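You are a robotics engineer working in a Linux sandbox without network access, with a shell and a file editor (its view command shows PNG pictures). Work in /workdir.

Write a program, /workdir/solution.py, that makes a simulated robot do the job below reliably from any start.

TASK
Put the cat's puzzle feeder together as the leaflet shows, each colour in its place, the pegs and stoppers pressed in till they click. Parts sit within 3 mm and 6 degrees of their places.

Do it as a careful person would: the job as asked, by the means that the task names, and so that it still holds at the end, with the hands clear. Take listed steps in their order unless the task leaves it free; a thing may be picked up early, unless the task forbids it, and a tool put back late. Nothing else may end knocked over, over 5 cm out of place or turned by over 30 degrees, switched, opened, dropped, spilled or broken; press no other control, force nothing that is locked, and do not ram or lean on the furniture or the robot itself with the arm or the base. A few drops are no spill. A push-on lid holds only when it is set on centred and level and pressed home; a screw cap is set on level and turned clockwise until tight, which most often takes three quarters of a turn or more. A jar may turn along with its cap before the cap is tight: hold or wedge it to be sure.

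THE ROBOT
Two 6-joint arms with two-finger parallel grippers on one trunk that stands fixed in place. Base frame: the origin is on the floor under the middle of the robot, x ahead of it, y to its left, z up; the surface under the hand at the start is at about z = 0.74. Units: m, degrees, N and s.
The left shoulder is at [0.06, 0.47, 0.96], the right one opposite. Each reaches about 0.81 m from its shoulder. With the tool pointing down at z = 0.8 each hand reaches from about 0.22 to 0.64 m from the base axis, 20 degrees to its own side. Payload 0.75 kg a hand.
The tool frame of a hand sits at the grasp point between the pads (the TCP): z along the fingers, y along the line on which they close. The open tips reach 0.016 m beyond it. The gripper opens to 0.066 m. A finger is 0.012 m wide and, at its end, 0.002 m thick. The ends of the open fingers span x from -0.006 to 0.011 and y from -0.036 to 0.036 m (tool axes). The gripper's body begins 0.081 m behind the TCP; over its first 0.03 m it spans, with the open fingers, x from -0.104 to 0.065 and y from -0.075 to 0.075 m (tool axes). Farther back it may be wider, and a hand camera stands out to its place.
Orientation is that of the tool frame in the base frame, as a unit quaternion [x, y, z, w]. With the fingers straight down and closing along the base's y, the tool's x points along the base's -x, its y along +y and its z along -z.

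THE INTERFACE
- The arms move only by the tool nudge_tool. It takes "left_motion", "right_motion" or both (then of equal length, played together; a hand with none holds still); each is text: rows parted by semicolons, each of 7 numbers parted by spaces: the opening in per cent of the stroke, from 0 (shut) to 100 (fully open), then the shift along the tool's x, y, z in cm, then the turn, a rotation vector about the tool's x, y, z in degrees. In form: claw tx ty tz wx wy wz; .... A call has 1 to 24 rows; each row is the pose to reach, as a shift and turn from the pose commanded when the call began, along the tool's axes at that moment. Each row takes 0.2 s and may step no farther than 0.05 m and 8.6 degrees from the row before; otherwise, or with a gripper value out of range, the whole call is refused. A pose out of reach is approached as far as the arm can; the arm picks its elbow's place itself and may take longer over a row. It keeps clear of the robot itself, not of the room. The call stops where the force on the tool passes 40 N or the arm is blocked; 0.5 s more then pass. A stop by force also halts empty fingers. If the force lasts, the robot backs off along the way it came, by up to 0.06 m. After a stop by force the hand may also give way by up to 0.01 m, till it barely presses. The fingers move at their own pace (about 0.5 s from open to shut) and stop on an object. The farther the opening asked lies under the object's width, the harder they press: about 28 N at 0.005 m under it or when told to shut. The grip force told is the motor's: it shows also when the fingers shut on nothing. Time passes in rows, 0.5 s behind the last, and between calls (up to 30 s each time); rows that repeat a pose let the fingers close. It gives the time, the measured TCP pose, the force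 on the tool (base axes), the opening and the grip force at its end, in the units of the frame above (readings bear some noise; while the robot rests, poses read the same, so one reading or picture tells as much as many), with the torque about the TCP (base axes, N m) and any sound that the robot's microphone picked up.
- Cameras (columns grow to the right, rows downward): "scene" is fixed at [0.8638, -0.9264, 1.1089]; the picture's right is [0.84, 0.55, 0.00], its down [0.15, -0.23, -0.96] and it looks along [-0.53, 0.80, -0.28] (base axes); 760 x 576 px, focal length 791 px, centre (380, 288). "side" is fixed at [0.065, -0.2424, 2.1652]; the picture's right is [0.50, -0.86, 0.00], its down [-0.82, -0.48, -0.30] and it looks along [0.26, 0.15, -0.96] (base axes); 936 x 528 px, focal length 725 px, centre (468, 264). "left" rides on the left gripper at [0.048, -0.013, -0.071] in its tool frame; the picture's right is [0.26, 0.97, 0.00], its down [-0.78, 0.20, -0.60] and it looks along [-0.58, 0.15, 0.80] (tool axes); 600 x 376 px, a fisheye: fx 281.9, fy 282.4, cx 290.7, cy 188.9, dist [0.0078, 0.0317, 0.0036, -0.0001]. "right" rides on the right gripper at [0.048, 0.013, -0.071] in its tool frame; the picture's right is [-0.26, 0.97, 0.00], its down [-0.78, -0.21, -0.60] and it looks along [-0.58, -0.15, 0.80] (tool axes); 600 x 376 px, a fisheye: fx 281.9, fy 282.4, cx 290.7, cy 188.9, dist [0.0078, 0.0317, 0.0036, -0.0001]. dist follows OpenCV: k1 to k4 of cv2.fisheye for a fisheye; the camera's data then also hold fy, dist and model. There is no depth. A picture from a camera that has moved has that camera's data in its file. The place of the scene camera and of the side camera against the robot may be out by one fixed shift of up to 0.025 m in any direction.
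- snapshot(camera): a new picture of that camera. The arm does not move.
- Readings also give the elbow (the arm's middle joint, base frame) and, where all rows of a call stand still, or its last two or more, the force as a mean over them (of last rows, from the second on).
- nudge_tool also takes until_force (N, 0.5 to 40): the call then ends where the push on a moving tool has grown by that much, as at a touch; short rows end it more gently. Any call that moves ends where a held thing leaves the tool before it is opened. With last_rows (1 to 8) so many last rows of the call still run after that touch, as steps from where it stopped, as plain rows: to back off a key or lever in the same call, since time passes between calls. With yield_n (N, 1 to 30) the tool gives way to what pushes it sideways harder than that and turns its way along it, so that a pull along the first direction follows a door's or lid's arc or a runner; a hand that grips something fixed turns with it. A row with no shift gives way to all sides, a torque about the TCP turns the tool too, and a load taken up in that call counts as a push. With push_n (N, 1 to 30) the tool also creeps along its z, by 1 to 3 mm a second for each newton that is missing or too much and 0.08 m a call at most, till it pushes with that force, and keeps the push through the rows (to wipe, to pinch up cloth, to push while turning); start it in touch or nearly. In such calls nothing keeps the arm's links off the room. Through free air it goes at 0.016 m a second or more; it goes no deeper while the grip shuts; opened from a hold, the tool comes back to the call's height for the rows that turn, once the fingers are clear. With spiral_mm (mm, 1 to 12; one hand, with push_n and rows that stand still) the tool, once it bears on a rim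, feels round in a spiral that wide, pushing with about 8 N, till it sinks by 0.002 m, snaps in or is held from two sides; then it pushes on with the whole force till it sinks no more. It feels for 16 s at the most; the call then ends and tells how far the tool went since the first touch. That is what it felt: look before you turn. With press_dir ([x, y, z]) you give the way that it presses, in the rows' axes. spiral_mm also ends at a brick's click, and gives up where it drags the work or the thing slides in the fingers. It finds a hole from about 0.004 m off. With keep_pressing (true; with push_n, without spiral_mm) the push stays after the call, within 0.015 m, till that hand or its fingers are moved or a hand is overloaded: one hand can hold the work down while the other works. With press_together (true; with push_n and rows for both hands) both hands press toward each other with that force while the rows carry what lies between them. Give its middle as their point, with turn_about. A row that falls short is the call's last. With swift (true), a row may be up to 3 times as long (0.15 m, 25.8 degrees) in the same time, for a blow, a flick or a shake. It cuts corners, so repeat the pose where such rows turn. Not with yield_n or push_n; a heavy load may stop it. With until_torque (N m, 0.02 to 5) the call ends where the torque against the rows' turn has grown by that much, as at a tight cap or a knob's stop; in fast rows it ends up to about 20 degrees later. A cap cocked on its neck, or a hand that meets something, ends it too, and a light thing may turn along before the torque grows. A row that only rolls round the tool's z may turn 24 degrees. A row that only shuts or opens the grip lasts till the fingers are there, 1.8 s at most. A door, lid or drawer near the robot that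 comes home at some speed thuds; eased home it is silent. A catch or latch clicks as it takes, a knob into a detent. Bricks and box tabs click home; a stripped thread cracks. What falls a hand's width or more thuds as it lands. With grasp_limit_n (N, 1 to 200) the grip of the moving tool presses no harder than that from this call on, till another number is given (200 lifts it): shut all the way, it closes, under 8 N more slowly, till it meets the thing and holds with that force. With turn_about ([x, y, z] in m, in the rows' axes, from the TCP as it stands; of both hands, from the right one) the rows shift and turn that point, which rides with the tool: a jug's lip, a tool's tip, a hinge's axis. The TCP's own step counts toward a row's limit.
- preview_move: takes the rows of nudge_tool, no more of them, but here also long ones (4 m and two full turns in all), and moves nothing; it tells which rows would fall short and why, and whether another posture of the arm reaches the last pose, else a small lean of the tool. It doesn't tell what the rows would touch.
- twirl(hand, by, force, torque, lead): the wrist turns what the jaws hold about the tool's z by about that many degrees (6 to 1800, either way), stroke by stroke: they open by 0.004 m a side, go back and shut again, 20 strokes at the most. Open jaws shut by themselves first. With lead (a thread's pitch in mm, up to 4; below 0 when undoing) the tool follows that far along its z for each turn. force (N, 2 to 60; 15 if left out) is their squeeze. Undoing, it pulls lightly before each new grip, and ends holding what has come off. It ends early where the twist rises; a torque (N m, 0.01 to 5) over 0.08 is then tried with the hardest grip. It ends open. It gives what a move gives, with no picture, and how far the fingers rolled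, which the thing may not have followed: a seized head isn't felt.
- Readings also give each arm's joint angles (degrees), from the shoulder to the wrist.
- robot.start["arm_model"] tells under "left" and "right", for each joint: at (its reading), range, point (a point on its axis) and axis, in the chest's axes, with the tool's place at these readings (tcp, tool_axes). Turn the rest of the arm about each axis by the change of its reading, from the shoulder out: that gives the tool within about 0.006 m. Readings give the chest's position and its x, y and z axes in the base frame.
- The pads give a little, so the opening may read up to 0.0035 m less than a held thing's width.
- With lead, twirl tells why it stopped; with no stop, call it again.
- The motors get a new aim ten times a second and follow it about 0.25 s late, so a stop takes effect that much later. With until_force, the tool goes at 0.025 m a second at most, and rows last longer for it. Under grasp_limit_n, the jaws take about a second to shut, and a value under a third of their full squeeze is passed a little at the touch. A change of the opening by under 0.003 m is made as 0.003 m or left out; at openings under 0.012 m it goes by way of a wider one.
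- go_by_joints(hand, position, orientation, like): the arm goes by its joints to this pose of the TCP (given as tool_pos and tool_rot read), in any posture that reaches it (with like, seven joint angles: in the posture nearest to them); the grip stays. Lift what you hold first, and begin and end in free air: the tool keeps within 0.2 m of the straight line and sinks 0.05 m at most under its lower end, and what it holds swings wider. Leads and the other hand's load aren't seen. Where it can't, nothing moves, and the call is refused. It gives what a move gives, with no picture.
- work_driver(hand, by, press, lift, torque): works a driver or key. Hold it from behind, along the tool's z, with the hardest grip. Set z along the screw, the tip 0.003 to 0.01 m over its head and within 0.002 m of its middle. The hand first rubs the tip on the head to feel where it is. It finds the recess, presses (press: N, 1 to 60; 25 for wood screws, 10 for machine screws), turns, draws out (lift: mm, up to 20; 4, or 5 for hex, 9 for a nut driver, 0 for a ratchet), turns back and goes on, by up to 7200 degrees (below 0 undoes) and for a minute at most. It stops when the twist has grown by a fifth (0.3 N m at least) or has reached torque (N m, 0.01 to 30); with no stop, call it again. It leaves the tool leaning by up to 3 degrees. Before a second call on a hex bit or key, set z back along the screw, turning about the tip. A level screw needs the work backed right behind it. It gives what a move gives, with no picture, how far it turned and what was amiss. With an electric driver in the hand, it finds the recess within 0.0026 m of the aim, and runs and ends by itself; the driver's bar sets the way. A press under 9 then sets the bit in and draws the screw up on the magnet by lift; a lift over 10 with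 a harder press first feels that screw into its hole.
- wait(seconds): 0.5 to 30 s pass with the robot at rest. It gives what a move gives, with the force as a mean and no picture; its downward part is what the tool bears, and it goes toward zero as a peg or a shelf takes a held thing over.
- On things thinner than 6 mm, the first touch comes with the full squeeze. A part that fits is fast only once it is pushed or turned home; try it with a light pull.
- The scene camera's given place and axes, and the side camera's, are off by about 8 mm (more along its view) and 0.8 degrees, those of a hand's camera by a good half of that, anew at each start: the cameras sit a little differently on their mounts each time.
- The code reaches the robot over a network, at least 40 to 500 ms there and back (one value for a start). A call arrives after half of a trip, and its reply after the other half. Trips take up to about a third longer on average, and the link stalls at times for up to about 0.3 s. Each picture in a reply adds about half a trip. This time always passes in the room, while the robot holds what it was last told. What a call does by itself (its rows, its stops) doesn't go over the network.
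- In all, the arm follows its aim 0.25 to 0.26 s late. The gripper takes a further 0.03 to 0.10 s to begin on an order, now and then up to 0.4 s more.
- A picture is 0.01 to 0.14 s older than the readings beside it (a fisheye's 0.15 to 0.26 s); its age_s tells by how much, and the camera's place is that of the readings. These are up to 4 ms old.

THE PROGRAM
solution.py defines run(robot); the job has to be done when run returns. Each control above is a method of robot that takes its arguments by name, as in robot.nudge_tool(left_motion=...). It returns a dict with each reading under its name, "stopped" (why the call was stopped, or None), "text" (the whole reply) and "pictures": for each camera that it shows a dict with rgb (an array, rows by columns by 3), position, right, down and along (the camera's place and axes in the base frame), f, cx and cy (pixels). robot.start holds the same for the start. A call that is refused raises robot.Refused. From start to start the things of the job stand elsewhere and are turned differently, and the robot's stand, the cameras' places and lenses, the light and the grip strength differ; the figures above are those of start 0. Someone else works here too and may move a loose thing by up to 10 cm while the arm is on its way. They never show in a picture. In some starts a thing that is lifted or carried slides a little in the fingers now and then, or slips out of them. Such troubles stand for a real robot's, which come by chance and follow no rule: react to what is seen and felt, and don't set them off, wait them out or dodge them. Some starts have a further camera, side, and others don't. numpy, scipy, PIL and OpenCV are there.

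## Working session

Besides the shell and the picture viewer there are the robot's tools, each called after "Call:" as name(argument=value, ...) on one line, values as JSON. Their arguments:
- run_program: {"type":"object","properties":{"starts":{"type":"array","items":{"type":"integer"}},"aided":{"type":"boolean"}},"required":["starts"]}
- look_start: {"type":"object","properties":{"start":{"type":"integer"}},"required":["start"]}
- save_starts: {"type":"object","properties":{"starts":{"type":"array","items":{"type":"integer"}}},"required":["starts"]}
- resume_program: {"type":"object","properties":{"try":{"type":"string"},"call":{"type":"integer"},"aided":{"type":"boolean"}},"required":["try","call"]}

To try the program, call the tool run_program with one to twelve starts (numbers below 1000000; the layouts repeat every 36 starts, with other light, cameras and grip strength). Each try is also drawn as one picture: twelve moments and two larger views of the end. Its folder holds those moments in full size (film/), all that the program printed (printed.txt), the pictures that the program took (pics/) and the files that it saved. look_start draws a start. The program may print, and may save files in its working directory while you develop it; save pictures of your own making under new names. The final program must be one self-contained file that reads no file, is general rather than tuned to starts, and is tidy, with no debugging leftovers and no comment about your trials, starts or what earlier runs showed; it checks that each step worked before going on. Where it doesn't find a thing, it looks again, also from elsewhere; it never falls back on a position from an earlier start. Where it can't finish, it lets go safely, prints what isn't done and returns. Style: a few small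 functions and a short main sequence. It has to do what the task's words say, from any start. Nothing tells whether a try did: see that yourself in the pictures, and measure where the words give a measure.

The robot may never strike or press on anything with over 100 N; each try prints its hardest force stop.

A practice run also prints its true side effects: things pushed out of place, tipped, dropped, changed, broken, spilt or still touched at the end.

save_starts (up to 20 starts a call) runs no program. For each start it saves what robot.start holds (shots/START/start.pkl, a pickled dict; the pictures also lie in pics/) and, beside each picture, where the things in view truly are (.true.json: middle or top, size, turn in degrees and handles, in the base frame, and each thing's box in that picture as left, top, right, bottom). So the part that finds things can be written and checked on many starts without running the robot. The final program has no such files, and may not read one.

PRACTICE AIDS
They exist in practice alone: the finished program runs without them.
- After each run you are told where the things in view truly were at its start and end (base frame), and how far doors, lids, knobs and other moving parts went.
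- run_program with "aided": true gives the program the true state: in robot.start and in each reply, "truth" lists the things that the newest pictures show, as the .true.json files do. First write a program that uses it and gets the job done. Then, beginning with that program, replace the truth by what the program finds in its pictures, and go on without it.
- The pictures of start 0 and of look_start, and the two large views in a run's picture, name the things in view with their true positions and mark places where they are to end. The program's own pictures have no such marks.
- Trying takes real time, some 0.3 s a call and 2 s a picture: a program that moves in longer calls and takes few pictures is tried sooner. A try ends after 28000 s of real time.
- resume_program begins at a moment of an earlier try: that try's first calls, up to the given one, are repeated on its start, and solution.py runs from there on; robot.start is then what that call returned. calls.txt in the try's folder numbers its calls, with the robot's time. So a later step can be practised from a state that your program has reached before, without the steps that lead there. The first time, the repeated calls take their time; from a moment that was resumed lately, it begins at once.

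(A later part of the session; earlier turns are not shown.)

```bash
cd /workdir; wc -l src/*.py; cat src/p8_work.py
```

```text
  181 src/p1_geometry.py
  103 src/p2_models.py
  217 src/p3_vision.py
  236 src/p4_arm.py
  183 src/p5_plan.py
  283 src/p6_cell.py
  164 src/p7_route.py
  466 src/p8_work.py
 1833 total
# ---------------------------------------------------------------- finding

SEARCH_ORDER = [KIT[i] for i in (0, 5, 1, 7, 8, 9, 3, 4, 6, 2)]


def zigzag(us, vs):
    return [(u, v) for i, u in enumerate(us) for v in vs[::(-1) ** i]]


SURVEYS = [(zigzag((-0.13, -0.38), (-0.14, -0.03, 0.08)) + zigzag((0.13, 0.38), (0.08, -0.03, -0.14)), 0.28, 90),
           (zigzag((-0.47, -0.27), (-0.12, 0.12)) + [(0, -0.14), (0, 0.14)] + zigzag((0.27, 0.47), (0.12, -0.12)), 0.22, 45),
           (zigzag((-0.52, -0.34, -0.16), (-0.08, 0.18)) + zigzag((0.16, 0.34, 0.52), (0.18, -0.08)), 0.22, 135)]


def survey(cell, spots, distance, heading=90):
    """Looks at the spots in turn and adds the missing parts that show."""
    for spot in spots:
        view = cell.look_at(np.array([*spot[:2], 0]), distance, heading)
        cell.views = cell.views[-40:] + ([view] if view else [])
    for view in cell.views:
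        cell.rig.register(view, cell.things())
    if not cell.parts:
        cell.find_leaflet()
        for arm in cell.arms:
            cell.balance(arm)
    cell.hints = []
    for kind in filter(cell.lacks, SEARCH_ORDER):
        cell.search(kind, cell.views)
        for view, paint in product(cell.views, kind.paints):
            view.maps.pop(paint, None)


def hunt(cell, enough):
    """Looks round the place where a part was lost and then, till there is enough, all over and closely at faint finds."""
    if cell.lost_at is not None:
        near, cell.lost_at = cell.lost_at, None
        survey(cell, [near - 0.03 * Y, near + 0.05 * Y], 0.24)
    for spots, distance, heading in SURVEYS:
        if not enough():
            survey(cell, spots, distance, heading)
        if cell.hints and not enough():
            survey(cell, cell.hints[:6], 0.17, 180 - heading)
    for part in [part for part in cell.parts if part.score < SURE]:
        make_sure(cell, part)


def offset(kind, A, B):
    """How far apart (m) and how far turned (degrees) two poses of a part are, but for its symmetry."""
    turn = Rotation.from_matrix((inv(A) @ B @ kind.turns)[:, :3, :3]).magnitude().min()
    tilt = np.arccos(min(1, abs(A[:3, 2] @ B[:3, 2]) if len(kind.turns) > len(ROUND) else A[:3, 2] @ B[:3, 2]))
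    return norm(carry(A, kind.shape.middle[None]) - carry(B, kind.shape.middle[None]))[0], (turn if kind.turns is HALF else tilt) / DEG


def within(kind, A, B, far, turned):
    return np.less(offset(kind, A, B), (far, turned)).all()


def laid_flat(cell, kind, T):
    """The pose in which a part would rest squarely on what is under it, if T is near to one."""
    homes = [home for home in cell.homes(kind) if within(kind, home, T, 0.003, 6)]
    ups = np.vstack([Z, -Z, X, -X, Y, -Y] if kind.turns is HALF else [Z, -Z, unit(T[2, :3] * [1, 1, 0])]) @ T[:3, :3].T
    lean, middle = np.cross(ups[ups[:, 2].argmax()], Z), shift(carry(T, kind.shape.middle[None])[0])
    flat = middle @ twist([0, 0, 0, *lean]) @ inv(middle) @ T
    rim = carry(flat, kind.shape.points)
    rise = homes[0][2, 3] - flat[2, 3] if homes else (cell.terrain()(rim) - rim[:, 2]).max()
    return shift(rise * Z) @ flat if norm(lean) < 0.4 and abs(rise) < 0.004 else None


def in_hole(cell, part):
    return any(within(part.kind, cell.rig.base @ goal, part.pose, 0.015, 25) for goal in part.kind.goals)


def recheck(cell, part, views):
    """The best fit of a resting part in fresh views: at its pose, at others near it, or cocked on the rim of its hole."""
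    kind = part.kind
    cell.parts.remove(part)
    best = cell.weigh(kind, part.pose, views, (2, 2, 1, 50, 50, 70), (3.5, 2.5, 1.5))
    if best.score < 0.75:
        masks = [cell.unexplained(view) for view in views]
        others = [cell.weigh(kind, T, views) for paint in kind.paints for T in cell.guesses(kind, paint, part.centre, views, masks, cell.terrain())]
        if in_hole(cell, part):
            others.append(cell.weigh(kind, shift(kind.entry / 2 * Z) @ part.pose, views, (1.5, 1.5, 4, 120, 120, 20), (5, 3.5, 2.5, 1.5)))
        best = max([best] + cell.apart(others),
                   key=lambda one: (one.score + 0.08 * (one is best)) / (1 + spill(kind.paints[0], kind.shape, one.pose, views, masks)))
    if kind.shape in (POST, FENCE) and end_for_end(kind.shape, best.pose, part.pose, 10, views, cell.hiding()):
        best = cell.weigh(kind, best.pose @ kind.shape.flip, views, (1, 1, 1, 20, 20, 20), ())
    flat = laid_flat(cell, kind, best.pose)
    if flat is not None:
        flat = cell.weigh(kind, flat, views, (1, 1, 0.08, 1.5, 1.5, 30), ())
        best = flat if flat.score > best.score - 0.08 else best
    cell.parts.append(part)
    return best


def make_sure(cell, part, views=(), least=LIKELY, leeway=(0.008, 20)):
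    """Rechecks a part in these views and, if it shows faintly or elsewhere there, from two more sides.
    Returns whether it lies as expected. One that doesn't show is forgotten."""
    def expected(find):
        return within(part.kind, part.pose, find.pose, *leeway)

    finds = [recheck(cell, part, views)] if views else []
    if not (finds and finds[0].score > LIKELY and expected(finds[0])):
        views = cell.look_twice(part.centre, 0.17, in_hole(cell, part))
        finds += [recheck(cell, part, views)] if views else []
    best = max(finds, key=lambda one: one.score + 0.15 * (expected(one) and one.score > least), default=part)
    if best.score < min(least, part.least):
        forget(cell, part, views)
        raise Trouble(f"the {part.kind.name} isn't where it was")
    in_place, part.pose, part.score = expected(best), best.pose, SURE
    return in_place


def seated(cell, part, views):
    """Whether the views show a part down in its hole. The leeway grows a little once it has been fitted anew."""
    leeway = (0.01, 10) if part.kind.clicks else np.array([0.0025, 5]) * (1 + 0.3 * min(part.fittings - 1, 2))
    return make_sure(cell, part, views, FAINT, leeway)


def forget(cell, part, views=()):
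    cell.parts.remove(part)
    cell.views, cell.lost_at = list(views), part.centre
    cell.blanks.append(part.centre)


# ---------------------------------------------------------------- handling

def check_hold(cell, arm, wary=False):
    """Measures how the held part lies in the fingers: near to how it was taken, unless it has plainly slid.
    A wary check, or a poor match, also tries whether it has sunk or swung far between them."""
    def measure(T, sigma, blurs=(2.5, 1.5), trust=0.1):
        T, found = fit_pose(kind.shape, T, [bare], np.array(sigma) * 1e-3, tips, lambda _: fingers, blurs=blurs, gap=0.008, trust=trust)
        return found.share, inv(tool) @ T

    if arm.width < 0.002:
        raise Trouble(f"the {arm.held.kind.name} slipped out")
    view, kind, planes = cell.watch(arm), arm.held.kind, faces(FINGER[0]) @ shift(-arm.width / 2 * Y)
    bare, tool, fingers = View(view.picture, arm, False), view.pose @ inv(arm.mount), np.array([planes, planes * [1, -1, 1, 1]]) @ arm.mount
    bare.pose, tips, before, plane = view.pose, tool @ shift(TIP), tool @ arm.first_grip, SQUARE @ tool[:3, [0, 2, 1]].T
    near, arm.grip = measure(before, (0.7, 0.3, 0.7, 15, 20, 15))
    share, slid = measure(before, (3, 0.5, 3, 40, 150, 40), (6, 4, 2.5, 1.5), 0.02)
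    plain = np.clip(near + 0.3, 0.55, 0.65)
    if near < (0.7 if wary else 0.5):
        swings = shift(0.002 * plane) @ (tips @ spin(1, np.arange(-45, 46, 3) * DEG) @ inv(tips) @ before)[:, None]
        sunk = shift(np.outer([0.004, 0.008, 0.012], tool[:3, [0, 2]] @ -tool[2, [0, 2]])) @ before
        far = [measure(T, (1.5, 0.3, 1.5, 15, 50, 15)) for T in (*sunk, *likeliest(kind.shape, kind.paints[0], swings, plane, [view], [view.clear]))]
        share, slid = max([(share, slid)] + [one for one in far if one[0] > plain], key=lambda one: one[0])
    if share > max(near + 0.1, plain if wary else 0.35):
        arm.grip = arm.first_grip = slid
    if kind.shape is POST and end_for_end(POST, tool @ arm.grip, before, 6, [bare], lambda _: fingers):
        arm.grip = arm.first_grip = arm.grip @ POST.flip
        raise Trouble("the post is the other way round")


def follow_part(part, before, tool):
    """The tool's pose for a part that turned out to lie a little otherwise; round parts don't turn it about their axis."""
    middle = shift(part.kind.shape.middle)
    step = untwist(inv(before @ middle) @ part.pose @ middle)
    step[5] *= part.kind.turns is HALF
    return before @ middle @ twist(step) @ inv(before @ middle) @ tool


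def close_on(part, leg, tool):
    """Goes in from the stand-off and shuts the fingers. Returns whether they hold the part."""
    arm = leg.arm
    arm.creep(tool @ shift(-0.012 * Z))
    arm.step(tool)
    if norm(arm.tool()[:3, 3] - tool[:3, 3]) > 0.0075:
        part.barred.append(carry(tool, TIP[None])[0])
        arm.unless("something is in the fingers' way")
    arm.squeeze(0)
    arm.grip = arm.first_grip = shift(-(inv(arm.tool()) @ tool @ shift(TIP))[1, 3] * Y) @ inv(arm.tool()) @ part.pose
    if abs(arm.width + 0.001 - leg.grasp.width) < (0.007 if leg.grasp.rough else 0.003) and arm.width > 0.002:
        return True
    arm.let_go(leg.opening)
    return False


def take(cell, part, leg):
    arm, before = leg.arm, part.pose
    stand_off = arm.joints(leg.tool @ shift(-BACK * Z))
    cell.use(arm)
    cell.travel(arm, stand_off, leg.opening)
    in_place = make_sure(cell, part, [cell.watch(arm)])
    tool = follow_part(part, before, leg.tool)
    if not in_place or gaps(tool[None], np.vstack(hand(leg.opening)), cell.obstacles(part)).min() < -0.0045:
        raise Trouble(f"the {part.kind.name} lies otherwise")
    cell.use(arm)
    if norm(arm.tool()[:3, 3] - arm.tool(stand_off)[:3, 3]) > 0.015:
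        cell.travel(arm, stand_off, leg.opening)
        cell.watch(arm)
    if not close_on(part, leg, tool):
        forget(cell, part)
        raise Trouble(f"the fingers missed the {part.kind.name}")
    arm.held, cell.views = part, []
    arm.glide(shift(LIFT * Z) @ arm.tool())
    check_hold(cell, arm)


def pass_on(cell, part, first, second, stops):
    """Hands the part over. Returns the taker's leg, which differs from the planned one if the part has slid too far for that."""
    giver, taker, kind = first.arm, second.arm, part.kind
    cell.travel(giver, giver.joints(first.offer))
    check_hold(cell, giver)
    hulls = np.vstack([cell.obstacles(part), giver.hulls() - BERTH / 2])
    second = take_over(cell, kind, part.pose, giver, stops, hulls, second.grasp)[1]
    if not second:
        raise Trouble(f"the {kind.name} can't be passed on")
    cell.travel(taker, taker.joints(second.tool @ shift(-BACK * Z)), second.opening)
    view, before = cell.look(taker), part.pose
    part.pose = fit_pose(kind.shape, before, [view], np.array([2, 2, 2, 20, 20, 20]) * 1e-3, shift(part.centre),
                         lambda view: giver.hulls() @ view.pose, blurs=(5, 3.5, 2.5, 1.5), gap=0.008, trust=0.1)[0]
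    if not close_on(part, second, follow_part(part, before, second.tool)):
        raise Trouble(f"the other hand missed the {kind.name}")
    taker.held = part
    giver.let_go(first.opening)
    cell.park(giver)
    check_hold(cell, taker)
    return second


class Placing:
    """Brings a held part to the best of the stops that its grip allows."""

    def __init__(self, cell, arm, stops):
        kind, hulls = arm.held.kind, cell.obstacles(arm.held)
        stops = [stop.rate([arm], kind, [Grasp(inv(arm.grip), arm.width + 0.002)], hulls) for stop in stops + last_resorts(cell, arm)]
        self.cell, self.arm, self.stop = cell, arm, min(stops, key=lambda stop: stop.cost.min() + stop.rest)
        if np.isinf(self.stop.cost).all():
            raise Trouble(f"the {kind.name} can't be put down")
        self.leg, depth = self.stop.leg(0), kind.shape.corners @ self.stop.pose[2, :3]
        self.turn, self.foot = inv(self.stop.pose) @ self.leg.tool @ arm.grip, kind.shape.corners[depth < depth.min() + 0.0015].mean(0)
        self.foot = carry(inv(self.turn), self.foot[None])

    def target(self):
        return (self.stop.pose if self.stop.goal is None else self.cell.rig.base @ self.stop.goal) @ self.turn

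    def tool(self, height):
        """The tool's pose with the part this high over its place."""
        return shift(height * Z) @ self.target() @ inv(self.arm.grip)

    def height(self):
        return (carry(self.arm.tool() @ self.arm.grip, self.foot) - carry(self.target(), self.foot))[0, 2]

    def is_in(self):
        return self.height() < 0.45 * self.stop.entry

    def press(self, height, forces, done, aside=np.eye(4)):
        """Presses ever harder till it is done. A push aims only a little lower, or the soft arm would swerve."""
        for force in forces:
            if not done():
                level = max(height, self.height() - 0.003) if force else height
                self.arm.step(aside @ self.tool(level), force, carry(self.arm.grip, self.foot)[0])

    def enter(self, attempt):
        """Lines the part up and lowers it into its hole. Later attempts aim a little aside, or feel for the hole."""
        arm, entry = self.arm, self.stop.entry
        aside = shift(RNG.normal(size=3) * [1, 1, 0] * (0.0006 if attempt > 1 else 0))
        arm.creep(self.tool(entry + 0.009))
        check_hold(self.cell, arm, attempt > 1)
        arm.creep(aside @ self.tool(entry + 0.003))
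        arm.step(aside @ self.tool(entry - 0.006))
        self.cell.rig.jolt(2e-4)
        if attempt > 1 and self.height() > entry + 0.004:
            raise Trouble(f"something is in the {arm.held.kind.name}'s way")
        if attempt in (3, 5, 7) and self.height() > entry - 0.003:
            arm.seek()
            self.cell.rig.jolt(0.0015)
        if self.height() < entry - arm.held.kind.lead:
            self.press(-0.001, (4, 8, 13) if arm.held.kind.clicks else (0, 6, 10), self.is_in)
        return self.is_in()

    def click(self):
        """Presses till it clicks, at need again a little to either side."""
        def done():
            return self.cell.link.latched or self.height() < -0.005

        for side in (0, 0.0012, -0.0012):
            aside = shift(side * self.target()[:3, 0])
            if side and not done():
                self.arm.step(aside @ self.tool(0.006))
            self.press(0, (8, 13, 18, 24), done, aside)

    def lower(self):
        arm, kind, entry = self.arm, self.arm.held.kind, self.stop.entry
        self.cell.travel(arm, arm.joints(self.tool(entry + 0.025)))
        check_hold(self.cell, arm)
        if not entry:
            arm.creep(self.tool(0.008))
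        elif not any(map(self.enter, range(8))):
            raise Trouble(f"the {kind.name} won't go in")
        if kind.clicks and self.stop.goal is not None:
            self.click()
        else:
            self.press(-0.001, (0, 3) if entry else (0,), lambda: self.height() < 0.0015)
        arm.anchor()


def push_home(cell, part, goal):
    """Presses a part in from above with the shut fingertips. Returns whether it has clicked."""
    top = (0, part.kind.shape.corners[:, 2].max(), 0)
    pokes = pinches(0, 0, STEEP, top) + pinches(0, 0, STEEP, top, turn=ACROSS)
    stop = Stop(cell.rig.base @ goal, part.kind.entry).rate(cell.arms, part.kind, pokes, cell.obstacles(part))
    if np.isfinite(stop.cost).any():
        leg = stop.leg(stop.cost.argmin())
        cell.use(leg.arm)
        cell.travel(leg.arm, leg.arm.joints(shift(0.035 * Z) @ leg.tool), 0)
        cell.watch(leg.arm)
        leg.arm.creep(shift(0.012 * Z) @ leg.tool)
        for force in (0, 8, 14, 20, 26):
            if not cell.link.latched:
                leg.arm.step(leg.tool, force)
        leg.arm.glide(shift(LIFT * Z) @ leg.tool)
    return cell.link.latched


def put(cell, arm, stops):
    """Puts the held part at one of the stops and checks it there: by its click, or else by sight."""
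    part, kind, link, placing = arm.held, arm.held.kind, cell.link, Placing(cell, arm, stops)
    goal, link.latched = placing.stop.goal, False
    try:
        placing.lower()
    except Trouble:
        if not (link.latched and placing.is_in()):
            raise
    part.pose, part.goal = placing.target(), goal if link.latched else None
    arm.let_go(placing.leg.opening)
    if goal is None:
        make_sure(cell, part, [cell.watch(arm)], FAINT if placing.stop.entry else LIKELY, (1, 180))
    elif not link.latched:
        part.goal, part.fittings = None, part.fittings + 1
        if seated(cell, part, [cell.watch(arm)]) and (not kind.clicks or push_home(cell, part, goal)):
            part.goal = goal


def recover(cell):
    """After trouble: backs both hands off, finds a moved base again and puts down what is still held."""
    for arm in sorted(cell.arms, key=lambda arm: arm.held is not None):
        hulls, part = cell.obstacles(arm.held), arm.held
        if part and arm.width < 0.002:
            arm.held = None
            forget(cell, part)
        if arm.held and part.centre[2] < 0.13:
            arm.glide(shift(0.025 * Z) @ arm.tool())
        elif not arm.held and gaps(arm.tool()[None], np.vstack(hand(arm.width)), hulls).min() < 0.015:
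            arm.let_go(max(arm.opening, arm.width + 0.008))
    if cell.stray:
        cell.find_base()
    for arm in cell.arms:
        if arm.held:
            check_hold(cell, arm, True)
            put(cell, arm, chart(cell, arm.held, arm.held.kind.goals[0], arm.held.kind.grasps, cell.obstacles(arm.held))[1:])


def move(cell, part, goal, doubt, aside=False):
    legs, stops = plan(cell, part, goal, doubt, aside)
    take(cell, part, legs[0])
    leg = pass_on(cell, part, *legs, stops) if legs[1:] else legs[0]
    if not aside:
        stops[0].rest = leg.grasp.risk
    put(cell, leg.arm, stops)


def persist(cell, action, done, patience=20):
    """Repeats an action, with more doubt after each trouble, till it is done. Raises the last trouble if it never is."""
    trouble, troubles = None, 0
    while patience > 0:
        try:
            if trouble:
                recover(cell)
            trouble = None
            if not done():
                action(min(0.4 * troubles, 2))
        except Trouble as new:
            trouble, troubles = new, troubles + 1
        if done() and not trouble:
            return
        patience -= 4 if isinstance(trouble, Missing) else 1
    raise trouble or Trouble("it didn't stay in place")


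# ---------------------------------------------------------------- the job

STEPS, SECOND_LOOKS = [[kind] for kind in KIT[:7]] + [KIT[7:]], [KIT[5:6]]


def take_stock(cell):
    """Finds the parts, and puts aside those that would be out of reach by the time of their step."""
    def stuck():
        return [part for part in cell.parts if trapped(cell, part)]

    def settled():
        return cell.parts and cell.lost_at is None and min(part.score for part in cell.parts) >= SURE and not stuck()

    def advance(doubt):
        hunt(cell, lambda: cell.parts and doubt > 0.5 or not any(map(cell.lacks, KIT)))
        for part in RNG.permutation(stuck())[:1]:
            move(cell, part, part.kind.goals[0], doubt, True)

    persist(cell, lambda _: cell.orient(), lambda: cell.leaflet is not None, 3)
    with suppress(Trouble):
        persist(cell, advance, settled, 12)


def fit_part(cell, kind, goal):
    """Brings a part of the kind to the goal, at need by way of other stops."""
    def advance(doubt):
        hunt(cell, lambda: cell.loose(kind))
        if not cell.loose(kind):
            cell.search(kind, cell.views, FAINT + 0.05)
        if not cell.loose(kind):
            raise Missing(f"no {kind.name} was found")
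        move(cell, choose(cell, cell.loose(kind), goal, doubt), goal, doubt)
    persist(cell, advance, lambda: any(part.goal is goal for part in cell.parts))


def hardest_first(cell, goals):
    shoulders = carry(cell.rig.robot, np.array([[0.06, 0.47, 0.96], [0.06, -0.47, 0.96]]))
    return sorted(goals, key=lambda goal: -norm(shoulders - (cell.rig.base @ goal)[:3, 3]).min())


def inspect(cell, kinds):
    """Looks slantwise at the fitted parts of these kinds. Returns whether all are seated; one that isn't counts as loose."""
    def advance(_):
        views = cell.look_twice(np.mean([part.centre for part in parts], 0), 0.19, True)
        while unchecked:
            part = unchecked.pop()
            cell.things()
            goal, part.goal = part.goal, None
            part.goal = goal if seated(cell, part, views) else None

    parts = [part for part in cell.parts if part.kind in kinds and part.goal is not None]
    unchecked = list(parts)
    with suppress(Trouble):
        persist(cell, advance, lambda: not unchecked, 5)
    return all(part.goal is not None for part in parts)


def do_step(cell, kinds):
    """Fits the parts of one step of the leaflet, and again those that then prove not to be seated."""
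    for last in (False, False, False, True):
        for kind in kinds:
            for goal in hardest_first(cell, kind.goals):
                fit_part(cell, kind, goal)
        if kinds[0].clicks or last or inspect(cell, kinds):
            return


def clear_hands(cell):
    """Puts down what is still held and takes both hands away."""
    with suppress(Trouble):
        recover(cell)
    for arm in cell.arms:
        with suppress(Trouble):
            cell.park(arm)


def run(robot):
    cell = Cell(robot)
    try:
        take_stock(cell)
        for kinds in STEPS + SECOND_LOOKS:
            do_step(cell, kinds)
    except Trouble as trouble:
        fitted = [part.kind for part in cell.parts if part.goal is not None]
        print(f"Stopped: {trouble}. Not done:", ", ".join(kind.name for kind in KIT if fitted.count(kind) < len(kind.goals)))
    clear_hands(cell)
```

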